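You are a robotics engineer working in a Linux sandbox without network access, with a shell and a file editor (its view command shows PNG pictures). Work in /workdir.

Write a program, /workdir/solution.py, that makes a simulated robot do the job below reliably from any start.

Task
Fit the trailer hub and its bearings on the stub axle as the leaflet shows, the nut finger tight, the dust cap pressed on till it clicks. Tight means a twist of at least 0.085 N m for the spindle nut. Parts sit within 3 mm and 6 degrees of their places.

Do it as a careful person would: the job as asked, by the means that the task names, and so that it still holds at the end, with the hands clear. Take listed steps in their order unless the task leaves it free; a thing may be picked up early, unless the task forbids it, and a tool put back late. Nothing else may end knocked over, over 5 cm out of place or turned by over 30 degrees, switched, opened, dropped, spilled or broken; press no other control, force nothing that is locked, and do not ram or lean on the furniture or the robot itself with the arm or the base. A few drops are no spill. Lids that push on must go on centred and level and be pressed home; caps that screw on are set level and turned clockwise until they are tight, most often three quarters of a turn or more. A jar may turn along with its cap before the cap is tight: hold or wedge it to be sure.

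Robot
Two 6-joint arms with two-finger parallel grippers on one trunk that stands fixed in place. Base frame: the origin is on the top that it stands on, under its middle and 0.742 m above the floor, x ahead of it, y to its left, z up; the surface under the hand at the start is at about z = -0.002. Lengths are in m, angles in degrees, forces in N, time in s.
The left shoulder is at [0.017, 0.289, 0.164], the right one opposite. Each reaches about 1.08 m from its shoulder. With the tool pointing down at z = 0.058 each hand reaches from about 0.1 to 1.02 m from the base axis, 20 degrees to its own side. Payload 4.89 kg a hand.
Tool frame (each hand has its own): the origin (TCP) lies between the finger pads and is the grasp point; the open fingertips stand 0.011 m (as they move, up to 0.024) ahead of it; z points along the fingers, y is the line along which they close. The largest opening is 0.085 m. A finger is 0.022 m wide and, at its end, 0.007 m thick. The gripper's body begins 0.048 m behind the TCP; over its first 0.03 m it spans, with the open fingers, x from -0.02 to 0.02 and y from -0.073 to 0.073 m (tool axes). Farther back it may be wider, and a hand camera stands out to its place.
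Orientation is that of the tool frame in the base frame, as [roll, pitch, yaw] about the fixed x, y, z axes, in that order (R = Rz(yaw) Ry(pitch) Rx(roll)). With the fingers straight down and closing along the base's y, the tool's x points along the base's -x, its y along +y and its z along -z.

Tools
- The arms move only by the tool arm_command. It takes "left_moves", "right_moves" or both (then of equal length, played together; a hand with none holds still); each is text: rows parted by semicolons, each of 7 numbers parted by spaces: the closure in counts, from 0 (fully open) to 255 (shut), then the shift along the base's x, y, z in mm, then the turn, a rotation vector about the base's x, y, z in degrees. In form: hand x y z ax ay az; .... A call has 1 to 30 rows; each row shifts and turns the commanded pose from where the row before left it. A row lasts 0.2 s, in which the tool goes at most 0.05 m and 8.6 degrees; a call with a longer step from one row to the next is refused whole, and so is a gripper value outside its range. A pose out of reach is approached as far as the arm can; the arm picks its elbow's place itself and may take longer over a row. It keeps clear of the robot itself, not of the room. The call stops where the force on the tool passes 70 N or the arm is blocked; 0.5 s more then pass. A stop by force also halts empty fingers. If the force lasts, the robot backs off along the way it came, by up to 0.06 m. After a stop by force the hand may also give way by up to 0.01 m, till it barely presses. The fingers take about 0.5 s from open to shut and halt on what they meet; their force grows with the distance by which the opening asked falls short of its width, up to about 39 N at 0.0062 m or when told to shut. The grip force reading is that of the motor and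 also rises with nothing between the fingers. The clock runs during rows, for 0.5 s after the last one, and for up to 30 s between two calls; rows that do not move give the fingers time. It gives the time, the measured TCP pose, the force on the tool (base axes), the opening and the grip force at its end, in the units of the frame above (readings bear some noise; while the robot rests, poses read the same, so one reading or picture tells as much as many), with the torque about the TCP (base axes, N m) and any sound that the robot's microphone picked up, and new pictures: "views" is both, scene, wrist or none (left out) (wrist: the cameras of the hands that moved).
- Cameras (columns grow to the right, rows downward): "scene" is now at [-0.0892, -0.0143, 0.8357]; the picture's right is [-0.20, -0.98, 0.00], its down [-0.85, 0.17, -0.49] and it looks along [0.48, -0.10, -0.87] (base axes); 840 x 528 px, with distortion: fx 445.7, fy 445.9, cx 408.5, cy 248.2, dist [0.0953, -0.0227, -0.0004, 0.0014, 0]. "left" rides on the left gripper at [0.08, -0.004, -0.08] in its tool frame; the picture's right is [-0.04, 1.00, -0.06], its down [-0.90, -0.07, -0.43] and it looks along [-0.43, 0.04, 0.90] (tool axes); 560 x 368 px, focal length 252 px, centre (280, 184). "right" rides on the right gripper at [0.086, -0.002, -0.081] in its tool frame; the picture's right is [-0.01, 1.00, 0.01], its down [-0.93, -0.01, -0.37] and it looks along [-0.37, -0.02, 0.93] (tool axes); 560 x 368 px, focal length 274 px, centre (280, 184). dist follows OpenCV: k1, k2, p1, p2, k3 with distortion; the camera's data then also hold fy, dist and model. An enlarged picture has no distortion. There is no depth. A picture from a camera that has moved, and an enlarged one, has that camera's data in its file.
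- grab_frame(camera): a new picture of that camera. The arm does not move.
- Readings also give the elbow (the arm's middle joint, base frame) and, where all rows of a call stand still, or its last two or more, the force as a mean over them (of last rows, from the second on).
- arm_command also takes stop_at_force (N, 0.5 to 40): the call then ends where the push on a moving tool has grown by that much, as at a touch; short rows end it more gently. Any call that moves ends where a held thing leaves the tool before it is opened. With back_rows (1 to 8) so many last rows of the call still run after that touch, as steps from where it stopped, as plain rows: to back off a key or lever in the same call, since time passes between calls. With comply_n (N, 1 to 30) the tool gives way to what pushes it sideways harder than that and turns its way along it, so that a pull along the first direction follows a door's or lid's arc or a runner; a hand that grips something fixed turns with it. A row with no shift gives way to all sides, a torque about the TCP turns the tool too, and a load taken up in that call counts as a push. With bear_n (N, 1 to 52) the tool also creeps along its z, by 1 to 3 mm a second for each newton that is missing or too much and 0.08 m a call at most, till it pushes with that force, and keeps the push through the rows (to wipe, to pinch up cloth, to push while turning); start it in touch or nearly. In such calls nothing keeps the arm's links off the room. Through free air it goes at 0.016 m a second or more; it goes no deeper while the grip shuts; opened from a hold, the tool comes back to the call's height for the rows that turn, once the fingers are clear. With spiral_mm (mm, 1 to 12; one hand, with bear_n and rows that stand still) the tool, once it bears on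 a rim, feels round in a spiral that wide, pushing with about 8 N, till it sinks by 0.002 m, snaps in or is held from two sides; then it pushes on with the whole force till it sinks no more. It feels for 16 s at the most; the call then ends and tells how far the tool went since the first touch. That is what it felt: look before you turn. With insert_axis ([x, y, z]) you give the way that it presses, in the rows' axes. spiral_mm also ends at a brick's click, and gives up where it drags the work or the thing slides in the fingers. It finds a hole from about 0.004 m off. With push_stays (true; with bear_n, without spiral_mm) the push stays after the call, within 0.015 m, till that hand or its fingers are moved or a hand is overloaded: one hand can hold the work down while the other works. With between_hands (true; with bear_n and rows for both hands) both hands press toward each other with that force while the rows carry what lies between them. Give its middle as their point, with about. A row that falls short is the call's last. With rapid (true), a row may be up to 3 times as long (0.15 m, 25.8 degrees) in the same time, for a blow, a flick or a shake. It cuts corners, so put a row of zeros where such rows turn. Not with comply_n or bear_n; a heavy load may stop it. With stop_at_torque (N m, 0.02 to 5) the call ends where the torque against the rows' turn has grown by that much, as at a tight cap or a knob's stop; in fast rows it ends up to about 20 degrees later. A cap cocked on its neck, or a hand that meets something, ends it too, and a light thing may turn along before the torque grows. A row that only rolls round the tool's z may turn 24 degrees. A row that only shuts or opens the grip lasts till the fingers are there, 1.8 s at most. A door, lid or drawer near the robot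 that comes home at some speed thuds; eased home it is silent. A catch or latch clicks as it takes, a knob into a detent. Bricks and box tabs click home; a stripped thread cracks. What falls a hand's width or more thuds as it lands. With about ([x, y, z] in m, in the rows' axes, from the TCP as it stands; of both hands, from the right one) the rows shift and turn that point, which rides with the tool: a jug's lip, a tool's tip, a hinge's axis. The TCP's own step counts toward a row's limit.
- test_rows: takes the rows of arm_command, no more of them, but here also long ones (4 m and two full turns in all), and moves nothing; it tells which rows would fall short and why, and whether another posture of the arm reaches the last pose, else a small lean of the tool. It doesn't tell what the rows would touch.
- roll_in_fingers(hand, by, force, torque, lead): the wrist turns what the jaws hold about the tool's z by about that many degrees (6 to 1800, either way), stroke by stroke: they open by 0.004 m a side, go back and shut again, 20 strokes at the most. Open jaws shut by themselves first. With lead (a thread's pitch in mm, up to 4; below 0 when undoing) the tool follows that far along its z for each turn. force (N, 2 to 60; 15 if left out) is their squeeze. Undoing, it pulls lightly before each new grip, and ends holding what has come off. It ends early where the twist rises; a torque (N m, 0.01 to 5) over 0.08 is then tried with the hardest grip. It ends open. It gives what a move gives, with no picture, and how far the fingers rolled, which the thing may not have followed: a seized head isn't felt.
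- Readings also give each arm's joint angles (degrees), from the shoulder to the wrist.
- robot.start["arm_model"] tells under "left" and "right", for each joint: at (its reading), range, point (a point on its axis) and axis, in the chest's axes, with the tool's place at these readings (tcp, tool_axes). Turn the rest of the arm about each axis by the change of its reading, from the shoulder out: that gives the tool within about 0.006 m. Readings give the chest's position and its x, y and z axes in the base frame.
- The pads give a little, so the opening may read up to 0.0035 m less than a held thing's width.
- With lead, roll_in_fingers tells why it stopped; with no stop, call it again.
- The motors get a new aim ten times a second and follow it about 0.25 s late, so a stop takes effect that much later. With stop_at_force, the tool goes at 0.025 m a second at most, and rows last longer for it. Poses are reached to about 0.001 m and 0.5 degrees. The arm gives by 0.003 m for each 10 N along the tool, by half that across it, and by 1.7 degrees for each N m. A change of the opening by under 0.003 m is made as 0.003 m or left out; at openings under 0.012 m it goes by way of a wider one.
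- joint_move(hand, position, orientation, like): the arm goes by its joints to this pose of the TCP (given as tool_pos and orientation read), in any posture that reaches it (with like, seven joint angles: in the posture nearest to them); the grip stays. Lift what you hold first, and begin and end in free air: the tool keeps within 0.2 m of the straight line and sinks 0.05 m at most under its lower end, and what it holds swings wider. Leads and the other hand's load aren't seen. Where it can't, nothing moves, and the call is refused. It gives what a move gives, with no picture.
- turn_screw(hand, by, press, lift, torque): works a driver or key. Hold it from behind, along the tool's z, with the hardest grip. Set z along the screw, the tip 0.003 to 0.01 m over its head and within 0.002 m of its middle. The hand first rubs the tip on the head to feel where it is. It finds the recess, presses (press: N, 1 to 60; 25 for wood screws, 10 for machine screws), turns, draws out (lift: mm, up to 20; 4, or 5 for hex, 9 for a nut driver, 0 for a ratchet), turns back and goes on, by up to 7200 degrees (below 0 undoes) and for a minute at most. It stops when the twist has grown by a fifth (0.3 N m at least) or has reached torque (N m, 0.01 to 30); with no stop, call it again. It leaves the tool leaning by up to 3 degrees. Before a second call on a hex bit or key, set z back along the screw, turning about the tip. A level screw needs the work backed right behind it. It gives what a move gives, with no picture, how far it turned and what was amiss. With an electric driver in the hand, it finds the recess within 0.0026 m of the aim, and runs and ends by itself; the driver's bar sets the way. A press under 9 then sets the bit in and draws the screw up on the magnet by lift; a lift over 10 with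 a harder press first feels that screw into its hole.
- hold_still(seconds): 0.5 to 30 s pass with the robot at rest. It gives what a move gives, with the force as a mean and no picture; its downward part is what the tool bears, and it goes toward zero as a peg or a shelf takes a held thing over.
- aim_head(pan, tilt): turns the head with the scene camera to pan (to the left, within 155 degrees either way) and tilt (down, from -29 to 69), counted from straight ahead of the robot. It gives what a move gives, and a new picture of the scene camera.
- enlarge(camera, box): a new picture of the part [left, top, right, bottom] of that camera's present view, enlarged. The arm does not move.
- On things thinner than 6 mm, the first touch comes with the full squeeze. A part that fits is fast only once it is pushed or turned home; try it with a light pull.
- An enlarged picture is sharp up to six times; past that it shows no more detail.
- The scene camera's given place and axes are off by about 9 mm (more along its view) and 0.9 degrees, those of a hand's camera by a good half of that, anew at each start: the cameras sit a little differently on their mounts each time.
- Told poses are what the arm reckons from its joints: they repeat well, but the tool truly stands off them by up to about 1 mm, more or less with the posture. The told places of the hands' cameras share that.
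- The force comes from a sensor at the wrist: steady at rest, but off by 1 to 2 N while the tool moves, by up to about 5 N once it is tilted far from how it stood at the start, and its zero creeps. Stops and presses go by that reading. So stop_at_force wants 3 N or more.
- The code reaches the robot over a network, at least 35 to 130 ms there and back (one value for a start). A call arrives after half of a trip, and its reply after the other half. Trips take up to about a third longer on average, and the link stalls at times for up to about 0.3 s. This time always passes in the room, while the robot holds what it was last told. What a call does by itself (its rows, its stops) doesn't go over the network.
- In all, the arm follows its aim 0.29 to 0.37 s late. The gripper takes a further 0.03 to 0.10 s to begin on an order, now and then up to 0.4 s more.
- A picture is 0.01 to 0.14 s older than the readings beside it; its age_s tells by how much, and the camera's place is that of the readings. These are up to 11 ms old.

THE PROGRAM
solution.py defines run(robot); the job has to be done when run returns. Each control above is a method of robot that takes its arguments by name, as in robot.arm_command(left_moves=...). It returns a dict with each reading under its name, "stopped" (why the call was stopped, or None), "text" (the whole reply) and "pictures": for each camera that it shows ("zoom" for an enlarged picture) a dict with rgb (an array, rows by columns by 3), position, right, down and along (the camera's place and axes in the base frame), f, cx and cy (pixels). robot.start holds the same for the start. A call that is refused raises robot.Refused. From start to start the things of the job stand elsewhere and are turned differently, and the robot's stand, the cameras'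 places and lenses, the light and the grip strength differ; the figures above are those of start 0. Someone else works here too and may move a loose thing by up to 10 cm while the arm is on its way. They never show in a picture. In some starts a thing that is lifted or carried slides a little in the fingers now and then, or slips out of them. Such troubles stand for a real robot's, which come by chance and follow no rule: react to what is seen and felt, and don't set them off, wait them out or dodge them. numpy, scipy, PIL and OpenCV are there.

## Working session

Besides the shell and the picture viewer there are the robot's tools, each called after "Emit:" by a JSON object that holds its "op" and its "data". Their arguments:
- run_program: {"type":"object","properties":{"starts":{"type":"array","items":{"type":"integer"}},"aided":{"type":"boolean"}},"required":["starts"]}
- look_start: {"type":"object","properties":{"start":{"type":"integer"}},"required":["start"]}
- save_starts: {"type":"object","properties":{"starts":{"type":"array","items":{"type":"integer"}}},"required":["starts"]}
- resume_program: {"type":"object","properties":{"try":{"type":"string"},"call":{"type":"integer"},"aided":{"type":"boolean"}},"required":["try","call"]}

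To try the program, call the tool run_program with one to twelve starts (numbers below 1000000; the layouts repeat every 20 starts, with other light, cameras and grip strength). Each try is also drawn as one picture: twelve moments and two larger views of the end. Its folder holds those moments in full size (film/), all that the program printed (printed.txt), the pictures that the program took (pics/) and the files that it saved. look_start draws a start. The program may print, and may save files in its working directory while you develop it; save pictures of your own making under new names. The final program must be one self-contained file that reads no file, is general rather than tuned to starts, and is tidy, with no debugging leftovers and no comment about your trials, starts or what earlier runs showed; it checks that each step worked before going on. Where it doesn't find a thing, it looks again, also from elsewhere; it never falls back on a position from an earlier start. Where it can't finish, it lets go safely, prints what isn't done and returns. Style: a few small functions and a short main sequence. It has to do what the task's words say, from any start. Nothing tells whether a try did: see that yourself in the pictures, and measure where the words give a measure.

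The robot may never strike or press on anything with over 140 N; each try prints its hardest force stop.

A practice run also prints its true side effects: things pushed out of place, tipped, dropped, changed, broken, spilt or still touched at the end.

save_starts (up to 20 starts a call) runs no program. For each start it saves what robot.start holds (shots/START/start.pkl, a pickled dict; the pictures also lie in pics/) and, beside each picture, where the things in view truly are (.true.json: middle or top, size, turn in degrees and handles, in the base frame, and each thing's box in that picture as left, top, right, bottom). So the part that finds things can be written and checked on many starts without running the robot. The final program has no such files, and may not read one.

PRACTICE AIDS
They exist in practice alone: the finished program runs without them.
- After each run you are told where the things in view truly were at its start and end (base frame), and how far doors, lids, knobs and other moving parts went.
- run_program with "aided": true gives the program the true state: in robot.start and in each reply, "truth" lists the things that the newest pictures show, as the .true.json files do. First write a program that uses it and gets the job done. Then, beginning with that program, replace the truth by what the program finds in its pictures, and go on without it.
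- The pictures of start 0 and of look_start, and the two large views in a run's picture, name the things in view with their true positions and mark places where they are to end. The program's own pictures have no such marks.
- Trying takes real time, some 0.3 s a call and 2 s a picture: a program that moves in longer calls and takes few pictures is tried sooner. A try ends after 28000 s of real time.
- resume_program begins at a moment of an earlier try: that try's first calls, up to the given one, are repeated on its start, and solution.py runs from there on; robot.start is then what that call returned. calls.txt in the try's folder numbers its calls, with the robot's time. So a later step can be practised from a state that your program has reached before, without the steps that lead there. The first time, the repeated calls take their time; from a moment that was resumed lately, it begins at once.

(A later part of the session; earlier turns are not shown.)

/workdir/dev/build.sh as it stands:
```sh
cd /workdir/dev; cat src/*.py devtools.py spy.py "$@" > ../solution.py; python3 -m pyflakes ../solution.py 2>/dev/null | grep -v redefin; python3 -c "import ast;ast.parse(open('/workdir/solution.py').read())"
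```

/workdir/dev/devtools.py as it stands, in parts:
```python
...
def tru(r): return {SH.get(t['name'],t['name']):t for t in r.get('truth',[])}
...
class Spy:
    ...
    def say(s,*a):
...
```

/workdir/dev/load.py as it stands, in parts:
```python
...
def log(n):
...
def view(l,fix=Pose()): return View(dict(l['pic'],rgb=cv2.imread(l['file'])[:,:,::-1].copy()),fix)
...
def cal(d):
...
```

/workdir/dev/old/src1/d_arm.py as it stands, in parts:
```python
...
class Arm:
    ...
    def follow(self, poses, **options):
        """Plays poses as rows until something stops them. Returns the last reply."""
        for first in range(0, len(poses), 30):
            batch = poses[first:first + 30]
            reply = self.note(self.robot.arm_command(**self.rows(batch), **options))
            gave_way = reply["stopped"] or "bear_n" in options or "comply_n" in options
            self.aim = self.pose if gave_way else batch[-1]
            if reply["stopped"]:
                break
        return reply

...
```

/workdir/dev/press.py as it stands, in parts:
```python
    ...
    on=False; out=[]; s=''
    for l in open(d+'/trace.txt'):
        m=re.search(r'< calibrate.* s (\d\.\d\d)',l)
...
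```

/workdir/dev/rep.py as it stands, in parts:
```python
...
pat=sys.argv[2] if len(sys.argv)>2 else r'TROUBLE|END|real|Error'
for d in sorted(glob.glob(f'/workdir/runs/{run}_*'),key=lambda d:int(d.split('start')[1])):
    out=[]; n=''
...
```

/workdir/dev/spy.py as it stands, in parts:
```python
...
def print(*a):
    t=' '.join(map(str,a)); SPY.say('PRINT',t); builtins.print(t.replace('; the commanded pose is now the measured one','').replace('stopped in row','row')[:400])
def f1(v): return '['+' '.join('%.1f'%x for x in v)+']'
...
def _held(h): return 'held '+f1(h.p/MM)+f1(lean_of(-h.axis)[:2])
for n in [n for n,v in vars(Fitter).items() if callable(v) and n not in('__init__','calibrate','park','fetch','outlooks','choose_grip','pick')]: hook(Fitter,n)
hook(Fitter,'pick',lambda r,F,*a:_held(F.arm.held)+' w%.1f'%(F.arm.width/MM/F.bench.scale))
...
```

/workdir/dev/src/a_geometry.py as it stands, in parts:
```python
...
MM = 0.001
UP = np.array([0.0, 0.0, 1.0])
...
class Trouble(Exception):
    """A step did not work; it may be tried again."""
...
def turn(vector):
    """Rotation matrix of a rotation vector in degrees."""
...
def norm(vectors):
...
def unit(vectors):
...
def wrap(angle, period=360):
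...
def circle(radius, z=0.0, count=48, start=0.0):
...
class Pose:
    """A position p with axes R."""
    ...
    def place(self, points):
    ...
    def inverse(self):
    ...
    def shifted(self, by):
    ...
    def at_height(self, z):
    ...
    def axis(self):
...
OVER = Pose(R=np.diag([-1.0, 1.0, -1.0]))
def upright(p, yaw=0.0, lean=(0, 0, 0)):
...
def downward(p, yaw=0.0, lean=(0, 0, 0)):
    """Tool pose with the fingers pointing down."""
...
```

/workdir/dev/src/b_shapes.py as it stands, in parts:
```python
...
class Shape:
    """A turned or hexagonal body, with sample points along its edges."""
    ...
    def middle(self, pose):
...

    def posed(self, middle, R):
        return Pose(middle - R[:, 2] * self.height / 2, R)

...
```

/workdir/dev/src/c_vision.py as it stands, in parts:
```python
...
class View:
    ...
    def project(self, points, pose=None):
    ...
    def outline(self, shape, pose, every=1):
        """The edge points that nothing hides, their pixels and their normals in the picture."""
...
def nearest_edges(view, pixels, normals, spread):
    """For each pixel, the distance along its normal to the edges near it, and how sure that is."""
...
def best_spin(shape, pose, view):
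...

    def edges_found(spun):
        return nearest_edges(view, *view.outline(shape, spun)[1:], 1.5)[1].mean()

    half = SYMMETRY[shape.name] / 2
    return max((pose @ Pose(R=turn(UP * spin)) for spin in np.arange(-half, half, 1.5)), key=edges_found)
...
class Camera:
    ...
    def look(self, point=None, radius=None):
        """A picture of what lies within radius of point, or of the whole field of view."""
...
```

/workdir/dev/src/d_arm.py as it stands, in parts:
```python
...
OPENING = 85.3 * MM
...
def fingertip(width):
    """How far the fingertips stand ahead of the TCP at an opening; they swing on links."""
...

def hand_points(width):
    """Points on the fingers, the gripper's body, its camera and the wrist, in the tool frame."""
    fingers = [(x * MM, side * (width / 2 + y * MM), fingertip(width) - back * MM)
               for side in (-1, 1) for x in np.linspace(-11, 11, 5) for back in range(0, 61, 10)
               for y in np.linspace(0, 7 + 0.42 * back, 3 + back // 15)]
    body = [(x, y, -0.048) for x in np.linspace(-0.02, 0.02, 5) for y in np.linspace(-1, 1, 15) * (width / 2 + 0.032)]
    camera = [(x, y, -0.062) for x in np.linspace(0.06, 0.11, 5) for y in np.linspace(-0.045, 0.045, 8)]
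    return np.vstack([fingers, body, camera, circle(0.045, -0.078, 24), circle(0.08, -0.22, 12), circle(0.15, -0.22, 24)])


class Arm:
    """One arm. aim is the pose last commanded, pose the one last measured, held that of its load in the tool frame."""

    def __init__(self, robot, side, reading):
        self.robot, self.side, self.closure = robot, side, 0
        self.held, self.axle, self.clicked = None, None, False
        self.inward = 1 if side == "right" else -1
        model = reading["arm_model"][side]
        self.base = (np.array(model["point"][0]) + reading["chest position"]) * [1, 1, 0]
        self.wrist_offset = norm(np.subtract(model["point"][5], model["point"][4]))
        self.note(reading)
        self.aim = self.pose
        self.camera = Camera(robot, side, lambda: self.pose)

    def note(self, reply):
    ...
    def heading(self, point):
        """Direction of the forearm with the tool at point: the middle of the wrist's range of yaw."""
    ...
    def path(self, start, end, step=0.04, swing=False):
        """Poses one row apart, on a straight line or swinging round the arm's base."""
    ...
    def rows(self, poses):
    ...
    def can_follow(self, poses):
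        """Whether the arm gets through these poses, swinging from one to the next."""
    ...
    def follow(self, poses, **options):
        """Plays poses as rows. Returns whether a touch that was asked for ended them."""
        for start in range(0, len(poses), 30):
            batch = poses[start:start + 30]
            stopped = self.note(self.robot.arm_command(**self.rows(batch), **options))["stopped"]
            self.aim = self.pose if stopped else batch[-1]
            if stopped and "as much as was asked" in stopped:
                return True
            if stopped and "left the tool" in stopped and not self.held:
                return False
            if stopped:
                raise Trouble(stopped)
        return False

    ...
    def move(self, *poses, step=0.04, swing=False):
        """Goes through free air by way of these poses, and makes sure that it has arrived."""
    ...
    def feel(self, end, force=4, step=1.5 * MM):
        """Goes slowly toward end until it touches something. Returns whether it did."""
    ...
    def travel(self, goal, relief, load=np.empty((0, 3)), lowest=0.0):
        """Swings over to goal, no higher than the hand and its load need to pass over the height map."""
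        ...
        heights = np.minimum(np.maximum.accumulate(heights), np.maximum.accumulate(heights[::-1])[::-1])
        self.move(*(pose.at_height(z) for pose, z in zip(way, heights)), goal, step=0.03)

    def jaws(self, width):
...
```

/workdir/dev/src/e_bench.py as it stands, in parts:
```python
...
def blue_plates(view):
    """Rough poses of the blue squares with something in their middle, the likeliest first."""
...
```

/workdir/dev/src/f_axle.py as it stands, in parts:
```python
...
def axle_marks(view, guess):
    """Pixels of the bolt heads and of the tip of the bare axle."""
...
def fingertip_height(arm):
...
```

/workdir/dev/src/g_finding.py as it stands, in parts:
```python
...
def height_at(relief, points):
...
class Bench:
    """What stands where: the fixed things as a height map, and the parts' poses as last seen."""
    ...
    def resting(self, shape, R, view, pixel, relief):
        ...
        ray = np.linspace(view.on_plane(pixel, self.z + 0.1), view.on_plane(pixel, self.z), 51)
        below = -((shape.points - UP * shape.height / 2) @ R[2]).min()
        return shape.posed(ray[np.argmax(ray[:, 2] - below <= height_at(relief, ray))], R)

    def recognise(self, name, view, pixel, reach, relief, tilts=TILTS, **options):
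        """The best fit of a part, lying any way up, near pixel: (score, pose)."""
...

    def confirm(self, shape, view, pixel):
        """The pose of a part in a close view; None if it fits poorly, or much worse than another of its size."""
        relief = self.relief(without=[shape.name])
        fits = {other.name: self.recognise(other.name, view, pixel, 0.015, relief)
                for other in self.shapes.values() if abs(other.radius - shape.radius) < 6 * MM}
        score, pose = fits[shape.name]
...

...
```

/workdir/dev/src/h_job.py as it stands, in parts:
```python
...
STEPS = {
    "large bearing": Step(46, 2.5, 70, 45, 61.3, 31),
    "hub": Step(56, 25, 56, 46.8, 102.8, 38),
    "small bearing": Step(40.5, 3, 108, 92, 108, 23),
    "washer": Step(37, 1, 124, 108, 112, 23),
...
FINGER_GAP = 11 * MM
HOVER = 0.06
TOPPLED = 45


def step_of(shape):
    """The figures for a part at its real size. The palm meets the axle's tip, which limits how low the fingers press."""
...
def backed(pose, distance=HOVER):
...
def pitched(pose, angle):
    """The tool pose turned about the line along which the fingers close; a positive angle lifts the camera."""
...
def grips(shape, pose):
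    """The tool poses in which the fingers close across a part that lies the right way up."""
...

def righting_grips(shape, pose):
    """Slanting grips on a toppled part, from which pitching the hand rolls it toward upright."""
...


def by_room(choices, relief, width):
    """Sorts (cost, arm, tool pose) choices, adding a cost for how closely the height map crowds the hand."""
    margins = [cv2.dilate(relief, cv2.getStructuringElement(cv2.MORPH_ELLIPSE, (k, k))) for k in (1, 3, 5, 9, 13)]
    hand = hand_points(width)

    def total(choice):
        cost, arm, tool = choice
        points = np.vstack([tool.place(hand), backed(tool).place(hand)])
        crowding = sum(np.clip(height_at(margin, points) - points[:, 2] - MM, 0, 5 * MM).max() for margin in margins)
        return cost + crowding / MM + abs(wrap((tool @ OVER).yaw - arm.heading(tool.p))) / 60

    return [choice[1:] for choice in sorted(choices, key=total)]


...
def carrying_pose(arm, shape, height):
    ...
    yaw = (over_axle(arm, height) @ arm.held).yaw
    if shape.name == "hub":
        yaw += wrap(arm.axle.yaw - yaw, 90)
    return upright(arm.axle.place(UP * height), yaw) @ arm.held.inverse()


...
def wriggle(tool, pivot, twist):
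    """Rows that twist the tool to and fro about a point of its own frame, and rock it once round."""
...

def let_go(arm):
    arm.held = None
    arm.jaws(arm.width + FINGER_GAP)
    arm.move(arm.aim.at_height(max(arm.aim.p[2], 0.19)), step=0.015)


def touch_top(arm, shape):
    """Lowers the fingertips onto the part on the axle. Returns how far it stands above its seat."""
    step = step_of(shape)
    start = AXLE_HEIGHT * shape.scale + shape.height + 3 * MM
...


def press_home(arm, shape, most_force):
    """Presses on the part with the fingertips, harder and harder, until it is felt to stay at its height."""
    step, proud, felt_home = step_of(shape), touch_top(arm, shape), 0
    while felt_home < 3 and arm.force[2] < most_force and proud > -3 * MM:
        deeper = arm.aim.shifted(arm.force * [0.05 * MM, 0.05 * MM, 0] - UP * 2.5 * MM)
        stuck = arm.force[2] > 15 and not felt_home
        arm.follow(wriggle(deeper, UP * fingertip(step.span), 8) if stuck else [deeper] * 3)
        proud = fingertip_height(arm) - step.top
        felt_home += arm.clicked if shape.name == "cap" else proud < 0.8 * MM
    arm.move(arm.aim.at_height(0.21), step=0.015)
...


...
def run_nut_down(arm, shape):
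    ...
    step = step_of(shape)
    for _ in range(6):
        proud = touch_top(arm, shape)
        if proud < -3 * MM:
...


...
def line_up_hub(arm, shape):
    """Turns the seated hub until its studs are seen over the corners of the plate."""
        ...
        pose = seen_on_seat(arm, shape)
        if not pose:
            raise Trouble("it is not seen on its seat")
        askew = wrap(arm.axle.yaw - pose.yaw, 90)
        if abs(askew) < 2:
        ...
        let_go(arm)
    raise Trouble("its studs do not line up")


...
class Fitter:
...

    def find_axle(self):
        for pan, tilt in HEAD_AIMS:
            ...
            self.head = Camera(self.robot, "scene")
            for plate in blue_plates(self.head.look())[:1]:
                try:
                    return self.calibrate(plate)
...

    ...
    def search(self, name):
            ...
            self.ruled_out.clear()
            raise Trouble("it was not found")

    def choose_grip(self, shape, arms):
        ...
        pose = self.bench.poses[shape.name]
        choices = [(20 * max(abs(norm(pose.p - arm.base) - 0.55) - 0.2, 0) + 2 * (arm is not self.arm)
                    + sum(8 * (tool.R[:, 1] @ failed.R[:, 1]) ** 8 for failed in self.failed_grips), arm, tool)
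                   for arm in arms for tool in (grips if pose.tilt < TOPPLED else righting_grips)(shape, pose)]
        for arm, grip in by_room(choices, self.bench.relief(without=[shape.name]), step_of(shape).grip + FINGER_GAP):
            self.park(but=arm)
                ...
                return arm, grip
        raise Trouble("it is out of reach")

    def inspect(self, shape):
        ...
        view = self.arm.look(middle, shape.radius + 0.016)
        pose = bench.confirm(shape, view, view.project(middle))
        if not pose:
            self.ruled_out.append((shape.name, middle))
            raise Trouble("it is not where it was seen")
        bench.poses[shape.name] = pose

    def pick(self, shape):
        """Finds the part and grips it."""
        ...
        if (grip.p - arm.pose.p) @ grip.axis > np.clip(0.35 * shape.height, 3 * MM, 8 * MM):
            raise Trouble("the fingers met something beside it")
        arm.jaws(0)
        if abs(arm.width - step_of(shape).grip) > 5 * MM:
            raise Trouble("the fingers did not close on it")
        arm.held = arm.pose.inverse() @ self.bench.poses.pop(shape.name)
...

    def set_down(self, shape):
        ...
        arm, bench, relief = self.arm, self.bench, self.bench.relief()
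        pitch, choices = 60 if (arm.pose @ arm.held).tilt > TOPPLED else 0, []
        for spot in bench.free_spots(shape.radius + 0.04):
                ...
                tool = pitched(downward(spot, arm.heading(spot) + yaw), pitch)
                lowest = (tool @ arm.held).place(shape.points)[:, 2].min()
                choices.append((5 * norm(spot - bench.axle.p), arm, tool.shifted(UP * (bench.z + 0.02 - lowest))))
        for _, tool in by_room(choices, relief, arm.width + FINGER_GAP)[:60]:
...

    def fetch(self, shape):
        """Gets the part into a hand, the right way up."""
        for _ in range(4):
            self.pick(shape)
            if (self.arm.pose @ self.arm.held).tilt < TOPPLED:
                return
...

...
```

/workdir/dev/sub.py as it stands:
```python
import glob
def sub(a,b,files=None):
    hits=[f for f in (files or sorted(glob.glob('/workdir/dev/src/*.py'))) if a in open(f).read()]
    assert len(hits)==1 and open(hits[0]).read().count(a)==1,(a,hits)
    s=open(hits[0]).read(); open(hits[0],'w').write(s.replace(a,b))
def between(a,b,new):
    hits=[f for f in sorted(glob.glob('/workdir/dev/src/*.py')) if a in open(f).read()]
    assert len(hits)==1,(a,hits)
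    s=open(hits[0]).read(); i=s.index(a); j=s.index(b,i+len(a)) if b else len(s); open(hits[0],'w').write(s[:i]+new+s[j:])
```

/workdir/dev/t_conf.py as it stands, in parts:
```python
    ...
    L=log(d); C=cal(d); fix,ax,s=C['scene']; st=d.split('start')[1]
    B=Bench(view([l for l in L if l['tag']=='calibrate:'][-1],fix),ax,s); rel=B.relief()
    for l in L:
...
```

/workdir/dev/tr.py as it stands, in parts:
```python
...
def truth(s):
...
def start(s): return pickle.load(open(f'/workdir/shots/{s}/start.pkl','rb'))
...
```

View /workdir/dev/a.png

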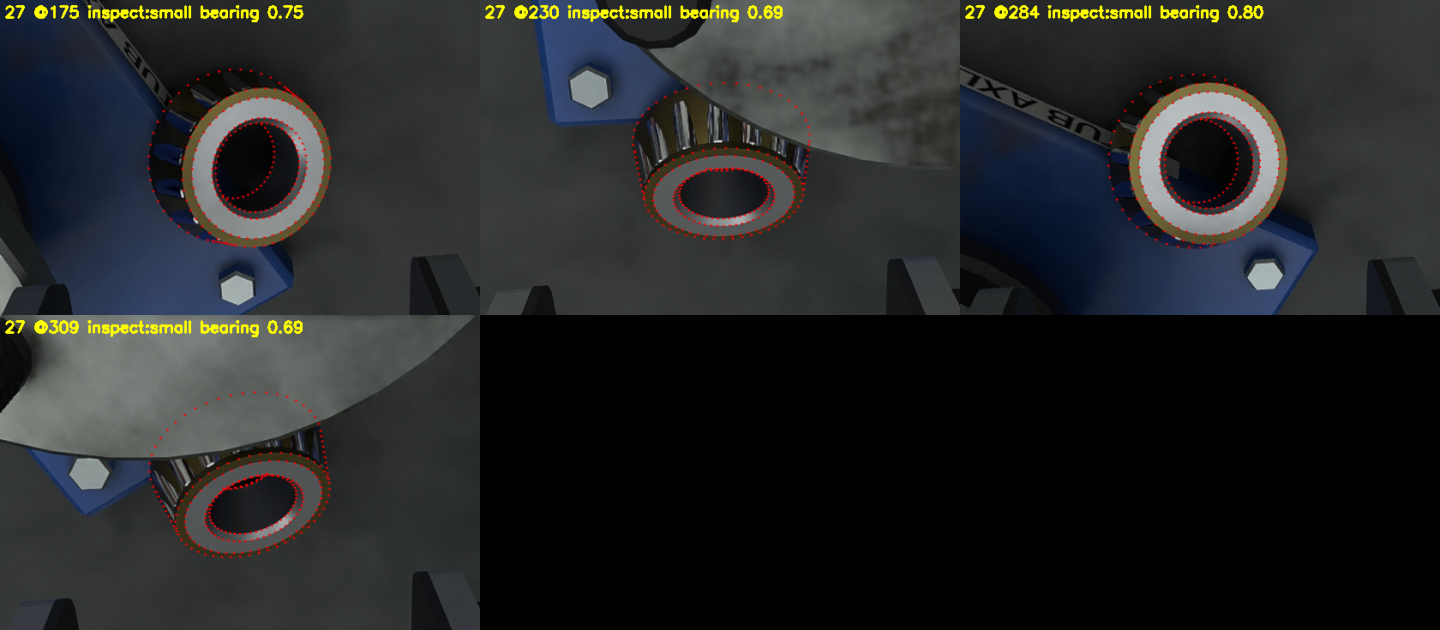

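```bash
cd /workdir/dev && mkdir -p old/src3 && cp src/*.py old/src3/ && python3 - <<'E'
from sub import *
# arm
sub('''            stopped = self.note(self.robot.arm_command(**self.rows(batch), **options))["stopped"]
''','''            reply = self.note(self.robot.arm_command(**self.rows(batch), **options))
            stopped = "the arm does not reach there" if "out of reach" in reply["text"] else reply["stopped"]
''')
sub('''                return
            self.aim = self.pose
            way = self.path(self.aim, goal, 0.01)''','''                return
            if max(self.force[2], norm(self.force[:2])) > 8:
                raise Trouble("the hand has met something")
            self.aim = self.pose
            way = self.path(self.aim, goal, 0.01)''')
sub('''        self.move(*(pose.at_height(z) for pose, z in zip(way, heights)), goal, step=0.03)
''','''        clear = goal.at_height(max(goal.p[2], wanting[-1]))
        self.move(*(pose.at_height(z) for pose, z in zip(way, heights)), clear, step=0.03)
        if clear.p[2] > goal.p[2] and self.feel(goal, step=2.5 * MM):
            raise Trouble("the hand has met something")
''')
# vision
sub('''    def edges_found(spun):
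        return nearest_edges(view, *view.outline(shape, spun)[1:], 1.5)[1].mean()
''','''    def edges_found(spun):
        _, pixels, normals = view.outline(shape, spun)
        return nearest_edges(view, pixels, normals, 1.5)[1].mean() if len(pixels) else 0
''')
sub('''    def posed(self, middle, R):''','''    def lowest(self, pose):
        return pose.place(self.points)[:, 2].min()

    def posed(self, middle, R):''')
sub('''        below = -((shape.points - UP * shape.height / 2) @ R[2]).min()
        return shape.posed(ray[np.argmax(ray[:, 2] - below <= height_at(relief, ray))], R)''','''        undersides = ray[:, 2] + shape.lowest(shape.posed(np.zeros(3), R))
        return shape.posed(ray[np.argmax(undersides <= height_at(relief, ray))], R)''')
sub('''    def confirm(self, shape, view, pixel):
        """The pose of a part in a close view; None if it fits poorly, or much worse than another of its size."""
        relief = self.relief(without=[shape.name])
        fits = {other.name: self.recognise(other.name, view, pixel, 0.015, relief)
''','''    def confirm(self, shape, view):
        """The pose of a part in a close view; None if it fits poorly, or much worse than another of its size."""
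        rough = self.poses[shape.name]
        pixel, support = view.project(shape.middle(rough)), np.full_like(self.ground, max(shape.lowest(rough), self.z))
        fits = {other.name: self.recognise(other.name, view, pixel, 0.015, support)
''')
sub('bench.confirm(shape, view, view.project(middle))','bench.confirm(shape, view)')
# grips
between('def righting_grips','def by_room','''def slanting_grips(shape, pose):
    """Grips across a part that lies any way up, from all other directions that are near the vertical."""
    width = step_of(shape).grip
    fingers, floor = finger_points(width + FINGER_GAP), shape.lowest(pose) + 1.5 * MM
    tools = [pitched(pose @ downward(UP * shape.height / 2, yaw), pitch) @ Pose(UP * (15 * MM - fingertip(width)))
             for yaw in range(0, 360, 15) for pitch in range(20, 350, 10)]
    return [tool.shifted(UP * max(floor - tool.place(fingers)[:, 2].min(), 0))
            for tool in tools if (tool @ OVER).tilt < 33 and shape.name != "hub"]


def putting_down(shape, held):
    """The hand's pitch that leaves its load upright, else on its side, else upside down; and the cost of that."""
    slant = np.degrees(np.arctan2(held.axis[0], -held.axis[2]))
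    on_side = 90 - np.degrees(np.arctan(np.median(shape.flanks[:, 2])))
    for cost, tilt, slack in ((0, 0, 35), (12, on_side, 12), (12, -on_side, 12), (24, 180, 180)):
        wanted = wrap(slant - tilt)
        pitch = np.clip(wanted, -30, 60)
        if abs(wanted - pitch) <= slack:
            return pitch, cost + abs(wanted - pitch) / 10


def grip_choices(shape, pose):
    """(cost, tool pose) pairs. After a slanting grip the part has to be put down and taken again."""
    straight = [(0, tool) for tool in grips(shape, pose) if pose.tilt < 45]
    return straight + [(17 + putting_down(shape, tool.inverse() @ pose)[1] + 10 * abs(tool.R[2, 1]), tool)
                       for tool in slanting_grips(shape, pose)]


''')
between('    margins = [cv2.dilate','    return [choice[1:]','''    margins = [cv2.dilate(relief, cv2.getStructuringElement(cv2.MORPH_ELLIPSE, (k, k))) for k in (1, 3, 5, 9, 13)]
    margins, hand = np.dstack(margins), hand_points(width)

    def total(choice):
        cost, arm, tool = choice
        points = np.vstack([backed(tool, distance).place(hand) for distance in (0, HOVER / 2, HOVER)])
        crowding = np.clip((height_at(margins, points) - points[:, 2:]).max(0) / MM - 1, 0, 5) @ [8, 2, 1, 1, 1]
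        return cost + crowding + abs(wrap((tool @ OVER).yaw - arm.heading(tool.p))) / 60

''')
between('def hand_points','class Arm','''def finger_points(width):
    return [(x * MM, side * (width / 2 + y * MM), fingertip(width) - back * MM)
            for side in (-1, 1) for x in np.linspace(-11, 11, 5) for back in range(0, 61, 10)
            for y in np.linspace(0, 7 + 0.42 * back, 3 + back // 15)]


def hand_points(width):
    """Points on the fingers, the gripper's body, its camera and the wrist, in the tool frame."""
    body = [(x, y, -0.048) for x in np.linspace(-0.02, 0.02, 5) for y in np.linspace(-1, 1, 15) * (width / 2 + 0.032)]
    camera = [(x, y, -0.062) for x in np.linspace(0.06, 0.11, 5) for y in np.linspace(-0.045, 0.045, 8)]
    wrist = [circle(0.045, -0.078, 24), circle(0.08, -0.22, 12), circle(0.15, -0.22, 24)]
    return np.vstack([finger_points(width), body, camera, *wrist])


''')
sub('TOPPLED = 45\n','')
sub('''        choices = [(20 * max(abs(norm(pose.p - arm.base) - 0.55) - 0.2, 0) + 2 * (arm is not self.arm)
                    + sum(8 * (tool.R[:, 1] @ failed.R[:, 1]) ** 8 for failed in self.failed_grips), arm, tool)
                   for arm in arms for tool in (grips if pose.tilt < TOPPLED else righting_grips)(shape, pose)]
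''','''        choices = [(cost + 20 * max(abs(norm(pose.p - arm.base) - 0.55) - 0.2, 0) + 2 * (arm is not self.arm)
                    + sum(8 * (tool.R[:, 1] @ failed.R[:, 1]) ** 8 for failed in self.failed_grips), arm, tool)
                   for cost, tool in grip_choices(shape, pose) for arm in arms]
''')
sub('''        pitch, choices = 60 if (arm.pose @ arm.held).tilt > TOPPLED else 0, []''','''        pitch, choices = putting_down(shape, arm.held)[0], []
        arm.move(backed(arm.aim), step=0.015)''')
sub('''                lowest = (tool @ arm.held).place(shape.points)[:, 2].min()
                choices.append((5 * norm(spot - bench.axle.p), arm, tool.shifted(UP * (bench.z + 0.02 - lowest))))''','''                tool = tool.shifted(UP * (bench.z + 0.02 - shape.lowest(tool @ arm.held)))
                choices.append((5 * norm(spot - bench.axle.p), arm, tool))''')
sub('''            if (self.arm.pose @ self.arm.held).tilt < TOPPLED:''','''            if (self.arm.held @ OVER).tilt < 10:''')
sub('''        for _ in range(4):
            self.pick(shape)''','''        for _ in range(6):
            self.pick(shape)''')
between('def let_go','def touch_top','''def let_go(arm):
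    arm.held = None
    if arm.closure == 255:
        arm.jaws(arm.width + FINGER_GAP)
    back = backed(arm.aim, 0.04)
    arm.move(back, back.at_height(max(back.p[2], 0.19)), step=0.015)


''')
# hub yaw
sub('''        arm.follow(wriggle(deeper, UP * fingertip(step.span), 8) if stuck else [deeper] * 3)
        proud = fingertip_height(arm) - step.top
        felt_home += arm.clicked if shape.name == "cap" else proud < 0.8 * MM''','''        arm.follow(wriggle(deeper, UP * fingertip(step.span), 0 if clicks else 8) if stuck else [deeper] * 3)
        proud = fingertip_height(arm) - step.top
        felt_home += arm.clicked if clicks else proud < 0.8 * MM''')
sub('''    step, proud, felt_home = step_of(shape), touch_top(arm, shape), 0
''','''    step, clicks = step_of(shape), shape.name == "cap"
    proud, felt_home = touch_top(arm, shape), 0
''')
sub('''        if not pose:
            raise Trouble("it is not seen on its seat")
        askew =''','''        if not pose:
            break
        askew =''')
sub('''    raise Trouble("its studs do not line up")''','''    print("The hub's studs were not seen to line up with the plate")''')
sub('''    if shape.name == "hub":
        line_up_hub(arm, shape)''','''    if shape.name == "small bearing":
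        line_up_hub(arm, Shape("hub", shape.scale))''')
# plate
sub('''            for plate in blue_plates(self.head.look())[:1]:
''','''            for plate in sorted(blue_plates(self.head.look()), key=self.marks_missed)[:1]:
''')
sub('''    def find_axle(self):''','''    def marks_missed(self, plate):
        return np.isnan(axle_marks(self.head.look(plate.p + UP * 0.05, 0.13), plate)).sum()

    def find_axle(self):''')
E
sed -i "s/'choose_grip','pick')/'choose_grip','pick','marks_missed')/" spy.py
cat > t_a.py <<'E'
from load import *
sh=Shape('small bearing'); P=upright([0.3,0,0],20)
for th in (-60,-20,20,60,90,150,180): 
    tool=pitched(P@downward(UP*0.02,35),th); print(th,[np.round(putting_down(Shape(n),tool.inverse()@P),1).tolist() for n in ('small bearing','large bearing','cap')])
d='/workdir/runs/028_start27'; L=log(d); C=cal(d); fix,ax,s=C['scene']
B=Bench(view([l for l in L if l['tag']=='calibrate:'][-1],fix),ax,s)
for n in ('large bearing','hub'): B.poses[n]=ax.shifted(UP*step_of(B.shapes[n]).seat)
sh=B.shapes['small bearing']
for c in (175,230,309):
    B.poses[sh.name]=sh.posed(np.array([0.162,0.108,0.012]),turn([0,154,0])); l=[l for l in L if l['n']==c][0]
    P=B.confirm(sh,view(l,C['right'][0])); print(sh.middle(P),P.tilt)
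class A(Arm):
    def __init__(s): s.base=np.array([0.06,-0.42,0]); s.wrist_offset=0.127; s.inward=1
t=time.time(); ch=grip_choices(sh,P); a=A(); R=by_room([(c,a,t) for c,t in ch],B.relief(without=[sh.name]),0.053); print(len(ch),time.time()-t)
for _,T in R[:12]: print((T@OVER).yaw.round(),T.R[2].round(2),np.round(putting_down(sh,T.inverse()@P),1))
E
python3 t_a.py
```

```text
-60 [[-30.0, 3.0], [-30.0, 3.0], [-30.0, 3.0]]
-20 [[-20.0, 0.0], [-20.0, 0.0], [-20.0, 0.0]]
20 [[20.0, 0.0], [20.0, 0.0], [20.0, 0.0]]
60 [[60.0, 0.0], [60.0, 0.0], [60.0, 0.0]]
90 [[60.0, 3.0], [60.0, 3.0], [60.0, 3.0]]
150 [[60.0, 13.1], [48.5, 12.0], [58.2, 12.0]]
180 [[0.0, 24.0], [0.0, 24.0], [0.0, 24.0]]
[0.162  0.1079 0.0147] 153.5983965367202
[0.1618 0.108  0.0148] 153.2792186442716
[0.162  0.108  0.0148] 153.24472063557687
124 0.08592796325683594
150.0 [ 0.39 -0.22 -0.89] [ 0. 24.]
-30.0 [-0.39  0.22 -0.89] [ 0. 24.]
-42.0 [ 0.    0.31 -0.95] [20. 24.]
-43.0 [-0.16  0.31 -0.94] [10. 24.]
-28.0 [-0.06  0.22 -0.97] [20. 24.]
-29.0 [-0.23  0.22 -0.95] [10. 24.]
135.0 [ 0.32 -0.31 -0.89] [ 0. 24.]
-45.0 [-0.32  0.31 -0.89] [ 0. 24.]
-40.0 [ 0.17  0.31 -0.94] [30. 24.]
-27.0 [ 0.11  0.22 -0.97] [30. 24.]
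-15.0 [-0.44  0.11 -0.89] [ 0. 24.]
165.0 [ 0.44 -0.11 -0.89] [ 0. 24.]
```

```bash
cd /workdir/dev && cat > monkey.py <<'E'
# practice only: drops every part once on its way to the axle
DROPPED=set(); RNG=[]
_thread=thread_on
def thread_on(arm,shape,relief):
    if not RNG: RNG.append(np.random.default_rng(int(abs(sum(SPY.start['pictures']['scene']['position']))*1e6)+SEED))
    rng=RNG[0]; hub=tru(SPY.start).get('hub',{}).get('centre',[0,0])
    if shape.name not in DROPPED and list(hub[:2])!=[0.248,0.255]:
        DROPPED.add(shape.name)
        f=rng.uniform(0.1,0.5); p=arm.aim.p*(1-f)+arm.axle.p*f
        d=(p-arm.axle.p)*[1,1,0]; p=arm.axle.p+unit(d)*max(norm(d),0.13 if shape.name=='hub' else 0.1)
        goal=pitched(downward([*p[:2],rng.uniform(0.09,0.15)],arm.heading(p)),0 if shape.name=='hub' else rng.uniform(0,70))
        pts=goal.place(np.vstack([hand_points(OPENING),arm.held.place(shape.points[::5])]))
        goal=goal.shifted(UP*max(0,(height_at(cv2.dilate(relief,np.ones((13,13),np.uint8)),pts)-pts[:,2]).max()+0.005))
        if arm.can_follow([arm.aim.at_height(goal.p[2]),goal]):
            arm.travel(goal,relief,arm.held.place(shape.points[::5]))
            arm.held=None; arm.jaws(OPENING); arm.move(arm.aim.at_height(0.25)); arm.move(downward(arm.aim.p,arm.heading(p))); SPY.grab_frame(camera='scene')
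            T=SPY.truth.get(shape.name); SPY.say('DROP',shape.name,T['centre'],T['tilt'],'r%.0f'%(norm((T['centre']-arm.axle.p)[:2])/MM))
            e=Trouble('x'); e.said=1; raise e
    return _thread(arm,shape,relief)
def print(*a):
    t=' '.join(map(str,a))
    if not t.endswith(': x'): SPY.say('PRINT',t)
    if not t.startswith('The '): builtins.print(t[:400])
SEED=0
E
sh build.sh monkey.py
```

```text
(no output)
```

Emit:
{"op": "run_program", "data": {"starts": [27,32,33,34,35,36,37,38], "aided": true}}

```text
start 27: the program ran to its end; ended at 963 s after 369 calls; force stops 0; side effects: none; picture: runs/029_start27/film.png
truly, at the start (base frame, m): large taper bearing middle [0.393, -0.146, 0.006], turned -126.0 degrees; trailer hub middle [0.248, 0.255, 0.027], turned -103.0 degrees; small taper bearing middle [0.118, 0.061, 0.006], turned 169.0 degrees; thrust washer middle [0.206, -0.11, 0.018], turned -91.0 degrees; nut retainer middle [0.074, -0.276, 0.006], turned -45.0 degrees; spindle nut middle [0.418, 0.042, 0.005], turned -113.0 degrees; dust cap middle [0.375, 0.161, 0.022], turned 14.0 degrees; leaflet middle [0.57, 0.052, 0.14], turned -91.0 degrees
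truly, at the end (base frame, m): large taper bearing middle [0.248, 0.069, 0.052], turned -92.0 degrees; trailer hub middle [0.249, 0.069, 0.075], turned -90.0 degrees; small taper bearing middle [0.248, 0.069, 0.1], turned -134.0 degrees; thrust washer middle [0.248, 0.069, 0.111], turned -80.0 degrees; nut retainer middle [0.249, 0.069, 0.126], turned -13.0 degrees; spindle nut middle [0.248, 0.069, 0.12], turned 124.0 degrees; dust cap middle [0.249, 0.069, 0.119], turned -14.0 degrees

start 32: the program ran to its end; ended at 992 s after 457 calls; force stops 0; side effects: none; picture: runs/029_start32/film.png
truly, at the start (base frame, m): large taper bearing middle [0.361, -0.091, 0.007], turned 43.0 degrees; trailer hub middle [0.358, 0.224, 0.02], turned -105.0 degrees; small taper bearing middle [0.188, -0.02, -0.001], turned 134.0 degrees; thrust washer middle [0.302, -0.087, 0.011], turned -94.0 degrees; nut retainer middle [0.377, -0.203, 0.007], turned 91.0 degrees; spindle nut middle [0.201, 0.089, -0.002], turned 153.0 degrees; dust cap middle [0.476, 0.011, 0.015], turned -136.0 degrees; leaflet middle [0.702, 0.108, 0.114], turned -83.0 degrees
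truly, at the end (base frame, m): large taper bearing middle [0.186, 0.163, -0.001], turned 23.0 degrees; trailer hub middle [0.358, 0.224, 0.02], turned -105.0 degrees; small taper bearing middle [0.188, -0.02, -0.001], turned 134.0 degrees; thrust washer middle [0.302, -0.087, 0.011], turned -94.0 degrees; nut retainer middle [0.377, -0.203, 0.007], turned 91.0 degrees; spindle nut middle [0.201, 0.089, -0.002], turned 153.0 degrees; dust cap middle [0.476, 0.011, 0.015], turned -136.0 degrees
Stopped, because the arm does not reach there. Not fitted: large bearing, hub, small bearing, washer, nut, retainer, cap.

start 33: the program ran to its end; ended at 2044 s after 879 calls; force stops 0; side effects: hub retainer on the floor; picture: runs/029_start33/film.png
truly, at the start (base frame, m): large taper bearing middle [0.413, -0.041, 0.015], turned -42.0 degrees; trailer hub middle [0.25, 0.27, 0.027], turned -9.0 degrees; small taper bearing middle [0.527, -0.205, 0.007], turned -72.0 degrees; thrust washer middle [0.394, -0.117, 0.009], turned -95.0 degrees; nut retainer middle [0.566, -0.115, 0.007], turned 9.0 degrees; spindle nut middle [0.526, 0.009, 0.006], turned 87.0 degrees; dust cap middle [0.456, 0.29, 0.022], turned -151.0 degrees; leaflet middle [0.72, 0.038, 0.141], turned -90.0 degrees
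truly, at the end (base frame, m): 
Stopped, because the retainer could not be fitted. Not fitted: retainer, cap.

start 34: the program ran to its end; ended at 1432 s after 569 calls; force stops 0; side effects: none; picture: runs/029_start34/film.png
truly, at the start (base frame, m): large taper bearing middle [0.447, -0.123, 0.015], turned 8.0 degrees; trailer hub middle [0.51, 0.014, 0.027], turned -151.0 degrees; small taper bearing middle [0.256, -0.048, 0.007], turned 155.0 degrees; thrust washer middle [0.364, -0.165, 0.009], turned -98.0 degrees; nut retainer middle [0.165, -0.051, 0.007], turned -9.0 degrees; spindle nut middle [0.178, -0.201, 0.005], turned -91.0 degrees; dust cap middle [0.486, 0.153, 0.023], turned 55.0 degrees; leaflet middle [0.715, -0.024, 0.131], turned -88.0 degrees
truly, at the end (base frame, m): large taper bearing middle [0.37, 0.044, 0.053], turned -10.0 degrees; trailer hub middle [0.37, 0.043, 0.075], turned 178.0 degrees; nut retainer middle [0.163, -0.05, 0.007], turned -11.0 degrees; spindle nut middle [0.186, -0.073, 0.013], turned 23.0 degrees; dust cap middle [0.486, 0.153, 0.023], turned 55.0 degrees; leaflet middle [0.715, -0.024, 0.131], turned -88.0 degrees
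Stopped, because the nut could not be fitted. Not fitted: nut, retainer, cap.

start 35: the program ran to its end; ended at 1010 s after 505 calls; force stops 0; side effects: none; picture: runs/029_start35/film.png
truly, at the start (base frame, m): large taper bearing middle [0.138, 0.095, 0.006], turned 147.0 degrees; trailer hub middle [0.303, 0.389, 0.025], turned 61.0 degrees; small taper bearing middle [0.273, -0.115, 0.014], turned 83.0 degrees; thrust washer middle [0.317, -0.044, 0.008], turned -120.0 degrees; nut retainer middle [0.287, 0.02, 0.011], turned -10.0 degrees; spindle nut middle [0.109, -0.089, 0.005], turned -49.0 degrees; dust cap middle [0.249, 0.261, 0.02], turned -49.0 degrees; leaflet middle [0.595, 0.127, 0.124], turned -99.0 degrees; axle seal box middle [0.637, 0.578, 0.017], turned -32.0 degrees
truly, at the end (base frame, m): large taper bearing middle [0.153, 0.06, 0.019], turned 157.0 degrees; trailer hub middle [0.303, 0.389, 0.025], turned 61.0 degrees; small taper bearing middle [0.273, -0.115, 0.014], turned 83.0 degrees; thrust washer middle [0.317, -0.044, 0.008], turned -120.0 degrees; nut retainer middle [0.287, 0.02, 0.011], turned -10.0 degrees; spindle nut middle [0.109, -0.089, 0.005], turned -49.0 degrees; dust cap middle [0.249, 0.261, 0.02], turned -49.0 degrees
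Stopped, because the large bearing could not be fitted. Not fitted: large bearing, hub, small bearing, washer, nut, retainer, cap.

start 36: the program ran to its end; ended at 1508 s after 704 calls; force stops 0; side effects: none; picture: runs/029_start36/film.png
truly, at the start (base frame, m): large taper bearing middle [0.355, -0.271, 0.009], turned -101.0 degrees; trailer hub middle [0.478, 0.034, 0.021], turned 9.0 degrees; small taper bearing middle [0.45, -0.201, 0.006], turned -159.0 degrees; thrust washer middle [0.343, -0.119, 0.003], turned -84.0 degrees; nut retainer middle [0.128, -0.107, 0.001], turned -133.0 degrees; spindle nut middle [0.205, -0.008, -0.001], turned 74.0 degrees; dust cap middle [0.504, 0.316, 0.016], turned -2.0 degrees; leaflet middle [0.709, 0.057, 0.131], turned -86.0 degrees
truly, at the end (base frame, m): trailer hub middle [0.345, 0.055, 0.067], turned -87.0 degrees; small taper bearing middle [0.345, 0.054, 0.092], turned -60.0 degrees; thrust washer middle [0.307, -0.044, -0.005], turned 72.0 degrees; nut retainer middle [0.128, -0.107, 0.001], turned -133.0 degrees; spindle nut middle [0.205, -0.008, -0.001], turned 74.0 degrees; dust cap middle [0.504, 0.316, 0.016], turned -2.0 degrees
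Stopped, because the washer could not be fitted. Not fitted: washer, nut, retainer, cap.

start 37: the program ran to its end; ended at 592 s after 269 calls; force stops 0; side effects: none; picture: runs/029_start37/film.png
truly, at the start (base frame, m): large taper bearing middle [0.111, 0.125, 0.008], turned 151.0 degrees; trailer hub middle [0.441, 0.499, 0.029], turned 17.0 degrees; small taper bearing middle [0.197, 0.083, 0.008], turned -108.0 degrees; thrust washer middle [0.296, 0.031, 0.02], turned -84.0 degrees; nut retainer middle [0.265, -0.144, 0.012], turned -107.0 degrees; spindle nut middle [0.382, 0.022, 0.015], turned -120.0 degrees; dust cap middle [0.194, 0.24, 0.024], turned -152.0 degrees; leaflet middle [0.612, 0.198, 0.13], turned -79.0 degrees
truly, at the end (base frame, m): trailer hub middle [0.317, 0.214, 0.079], turned -46.0 degrees; small taper bearing middle [0.142, 0.093, 0.008], turned -66.0 degrees; thrust washer middle [0.296, 0.031, 0.02], turned -84.0 degrees; nut retainer middle [0.265, -0.144, 0.012], turned -107.0 degrees; spindle nut middle [0.382, 0.022, 0.015], turned -120.0 degrees; dust cap middle [0.194, 0.24, 0.024], turned -152.0 degrees
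Stopped, because the arm does not reach there. Not fitted: small bearing, washer, nut, retainer, cap.

start 38: the program ran to its end; ended at 1534 s after 686 calls; force stops 0; side effects: none; picture: runs/029_start38/film.png
truly, at the start (base frame, m): large taper bearing middle [0.365, -0.187, 0.015], turned 80.0 degrees; trailer hub middle [0.29, 0.241, 0.026], turned -168.0 degrees; small taper bearing middle [0.544, -0.044, 0.007], turned -134.0 degrees; thrust washer middle [0.325, -0.081, 0.019], turned -83.0 degrees; nut retainer middle [0.215, -0.049, 0.007], turned 117.0 degrees; spindle nut middle [0.449, -0.203, 0.014], turned 104.0 degrees; dust cap middle [0.296, 0.401, 0.022], turned -100.0 degrees; leaflet middle [0.619, 0.272, 0.14], turned -81.0 degrees
truly, at the end (base frame, m): trailer hub middle [0.344, 0.102, 0.071], turned 97.0 degrees; small taper bearing middle [0.344, 0.102, 0.095], turned -115.0 degrees; thrust washer middle [0.343, 0.102, 0.104], turned -34.0 degrees; nut retainer middle [0.344, 0.102, 0.118], turned 179.0 degrees; dust cap middle [0.344, 0.102, 0.112], turned -156.0 degrees
```

```bash
cd /workdir/dev && cat > st.py <<'E'
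import sys,glob,re
# python3 st.py RUN [starts] : short story of drops and troubles
run='%03d'%int(sys.argv[1])
AB={'it is not where it was seen':'notthere','the fingers met something beside it':'met','the fingers did not close on it':'noclose','the arm does not reach there':'REACH','it was not found':'notfound','the hand has met something':'HANDMET','it is out of reach':'outofreach'}
for d in sorted(glob.glob(f'/workdir/runs/{run}_*'),key=lambda d:int(d.split('start')[1])):
    s=d.split('start')[1]
    if sys.argv[2:] and s not in sys.argv[2:]: continue
    out=''; n=''; last=''
    for l in open(d+'/trace.txt'):
        if l[0].isdigit(): n=l.split()[0]; continue
        l=l[2:].strip().replace('; the commanded pose is now the measured one','').replace(' bearing','')
        if l.startswith('DROP'): out+=f'\n  @{n} '+l[5:]+':'
        elif l.startswith('> set_down'): out+=f' put@{n}'
        elif l.startswith('TROUBLE'):
            m=re.match(r'TROUBLE (\w+):\S* (.*?) (None|\(\[.*\))$',l); t=m[3]
            out+=f' {m[1]}@{n} '+AB.get(m[2],re.sub(r'stopped in row \d+ \(\w+ hand\): ','',m[2])[:60])+(t if t!=last else '')+';'; last=t
        elif l.startswith('END') or 'Error' in l: out+='\n  '+l[:200]
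    print(s+':'+out)
E
python3 st.py 29
```

```text
27: thread_on@100 the held thing left the tool([0.372, -0.091, 0.006], 0); pick@178 noclose([0.123, 0.135, 0.006], 0);
  END lar 0/-0/0 hub 1/1/0 sma 0/-0/0 was 0/0/0 nut 0/0/0 ret 1/1/0 cap 1/0/0 yaw 0.8
32:
  @102 large [0.338, 0.023, 0.025] 103 r69: search@147 notfound([0.338, 0.023, 0.025], 103); inspect@198 notthere; search@246 notfound; search@290 notfound; inspect@342 notthere; search@389 notfound; put@446 set_down@453 REACH([0.186, 0.163, -0.001], 0); free_hand@454 REACH; free_hand@455 REACH; free_hand@456 REACH;
  END lar 184/-47/0 hub 135/-48/0 sma 199/-95/0 was 184/-93/0 nut 154/-116/0 ret 293/-112/0 cap 144/-98/0 yaw -10.9
33:
  @104 large [0.272, -0.124, 0.007] 0 r251:
  @162 hub [0.285, 0.227, 0.028] 3 r142:
  @220 small [0.54, -0.157, 0.007] 0 r319:
  @278 washer [0.275, -0.168, 0.001] 180 r292: pick@325 noclose([0.527, 0.103, 0.006], 0);
  @358 nut [0.493, 0.099, 0.103] 20 r128:
  @465 retainer [0.566, -0.115, 0.007] 0 r301: inspect@485 notthere([0.566, -0.115, 0.007], 0); inspect@537 notthere; search@583 notfound; inspect@634 notthere; search@681 notfound; inspect@731 notthere; search@778 notfound; inspect@829 notthere; search@877 notfound; fit@878 the retainer could not be fitted;
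  END lar 1/-0/0 hub 1/1/0 sma 1/-0/0 was 0/0/180 nut 1/0/180 ret 301/-114/0 cap 202/-93/0 yaw -0.6
34:
  @102 large [0.411, -0.059, 0.007] 0 r110:
  @160 hub [0.506, 0.022, 0.027] 0 r138:
  @218 small [0.119, -0.243, 0.007] 0 r381:
  @280 washer [0.355, -0.127, 0.009] 0 r171:
  @334 nut [0.186, -0.073, 0.013] 90 r218: pick@361 noclose([0.186, -0.073, 0.013], 90); pick@386 noclose; pick@411 noclose; pick@436 noclose; pick@461 noclose; pick@486 noclose; pick@513 noclose; pick@540 noclose; pick@566 noclose; fit@568 the nut could not be fitted;
  END lar 1/0/0 hub 0/0/0 sma 0/1/0 was 1/0/0 nut 218/-107/90 ret 227/-118/0 cap 160/-96/0 yaw 0.1
35: search@147 notfound([0.153, 0.06, 0.019], 103); search@192 notfound; search@236 notfound; search@281 notfound; search@325 notfound; search@370 notfound; search@415 notfound; search@459 notfound; search@503 notfound; fit@504 the large could not be fitted;
  END lar 144/-30/103 hub 247/-45/0 sma 259/-80/0 was 194/-95/0 nut 283/-107/0 ret 125/-106/19 cap 119/-91/0 yaw -33.8
36:
  @102 large [0.316, -0.189, 0.009] 0 r245:
  @159 hub [0.498, 0.046, 0.021] 0 r154:
  @217 small [0.463, -0.108, 0.001] 180 r201: pick@240 noclose([0.463, -0.108, 0.001], 180); put@265 put@280
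  @333 washer [0.307, -0.044, -0.005] 0 r105: inspect@368 notthere([0.307, -0.044, -0.005], 0); inspect@402 notthere; inspect@439 notthere; inspect@492 notthere; inspect@546 notthere; search@592 notfound; inspect@626 notthere; inspect@663 notthere; inspect@702 notthere; fit@703 the washer could not be fitted;
  END lar 1/0/0 hub 1/1/0 sma 1/1/0 was 105/-106/0 nut 153/-111/0 ret 270/-114/0 cap 306/-93/0 yaw 0.4
37:
  @106 large [0.165, 0.111, 0.008] 0 r183:
  @225 small [0.161, 0.16, 0.008] 180 r164: put@252 set_down@256 the held thing left the tool([0.142, 0.092, 0.009], 178); search@260 REACH([0.142, 0.093, 0.008], 180); free_hand@261 REACH; free_hand@262 REACH; free_hand@263 REACH; free_hand@264 REACH; free_hand@265 REACH; free_hand@266 REACH; free_hand@267 REACH; free_hand@268 REACH;
  END lar 1/1/0 hub 1/0/0 sma 212/-97/180 was 184/-96/0 nut 203/-111/0 ret 362/-119/13 cap 125/-101/0 yaw 38.0
38:
  @103 large [0.345, -0.075, 0.138] 60 r177: put@126 put@141
  @195 hub [0.296, 0.242, 0.026] 0 r148:
  @295 washer [0.326, 0.004, 0.001] 180 r99: pick@318 met([0.326, 0.004, 0.001], 180); inspect@354 notthere;
  @423 nut [0.166, -0.005, 0.006] 180 r207:
  @497 retainer [0.215, -0.049, 0.007] 0 r198: put@622
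  @642 cap [0.227, 0.116, 0.022] 0 r117:
  END lar 1/1/0 hub 1/1/0 sma 1/1/0 was 0/-0/180 nut 1/0/180 ret 1/0/0 cap 1/0/0 yaw 0.5
```

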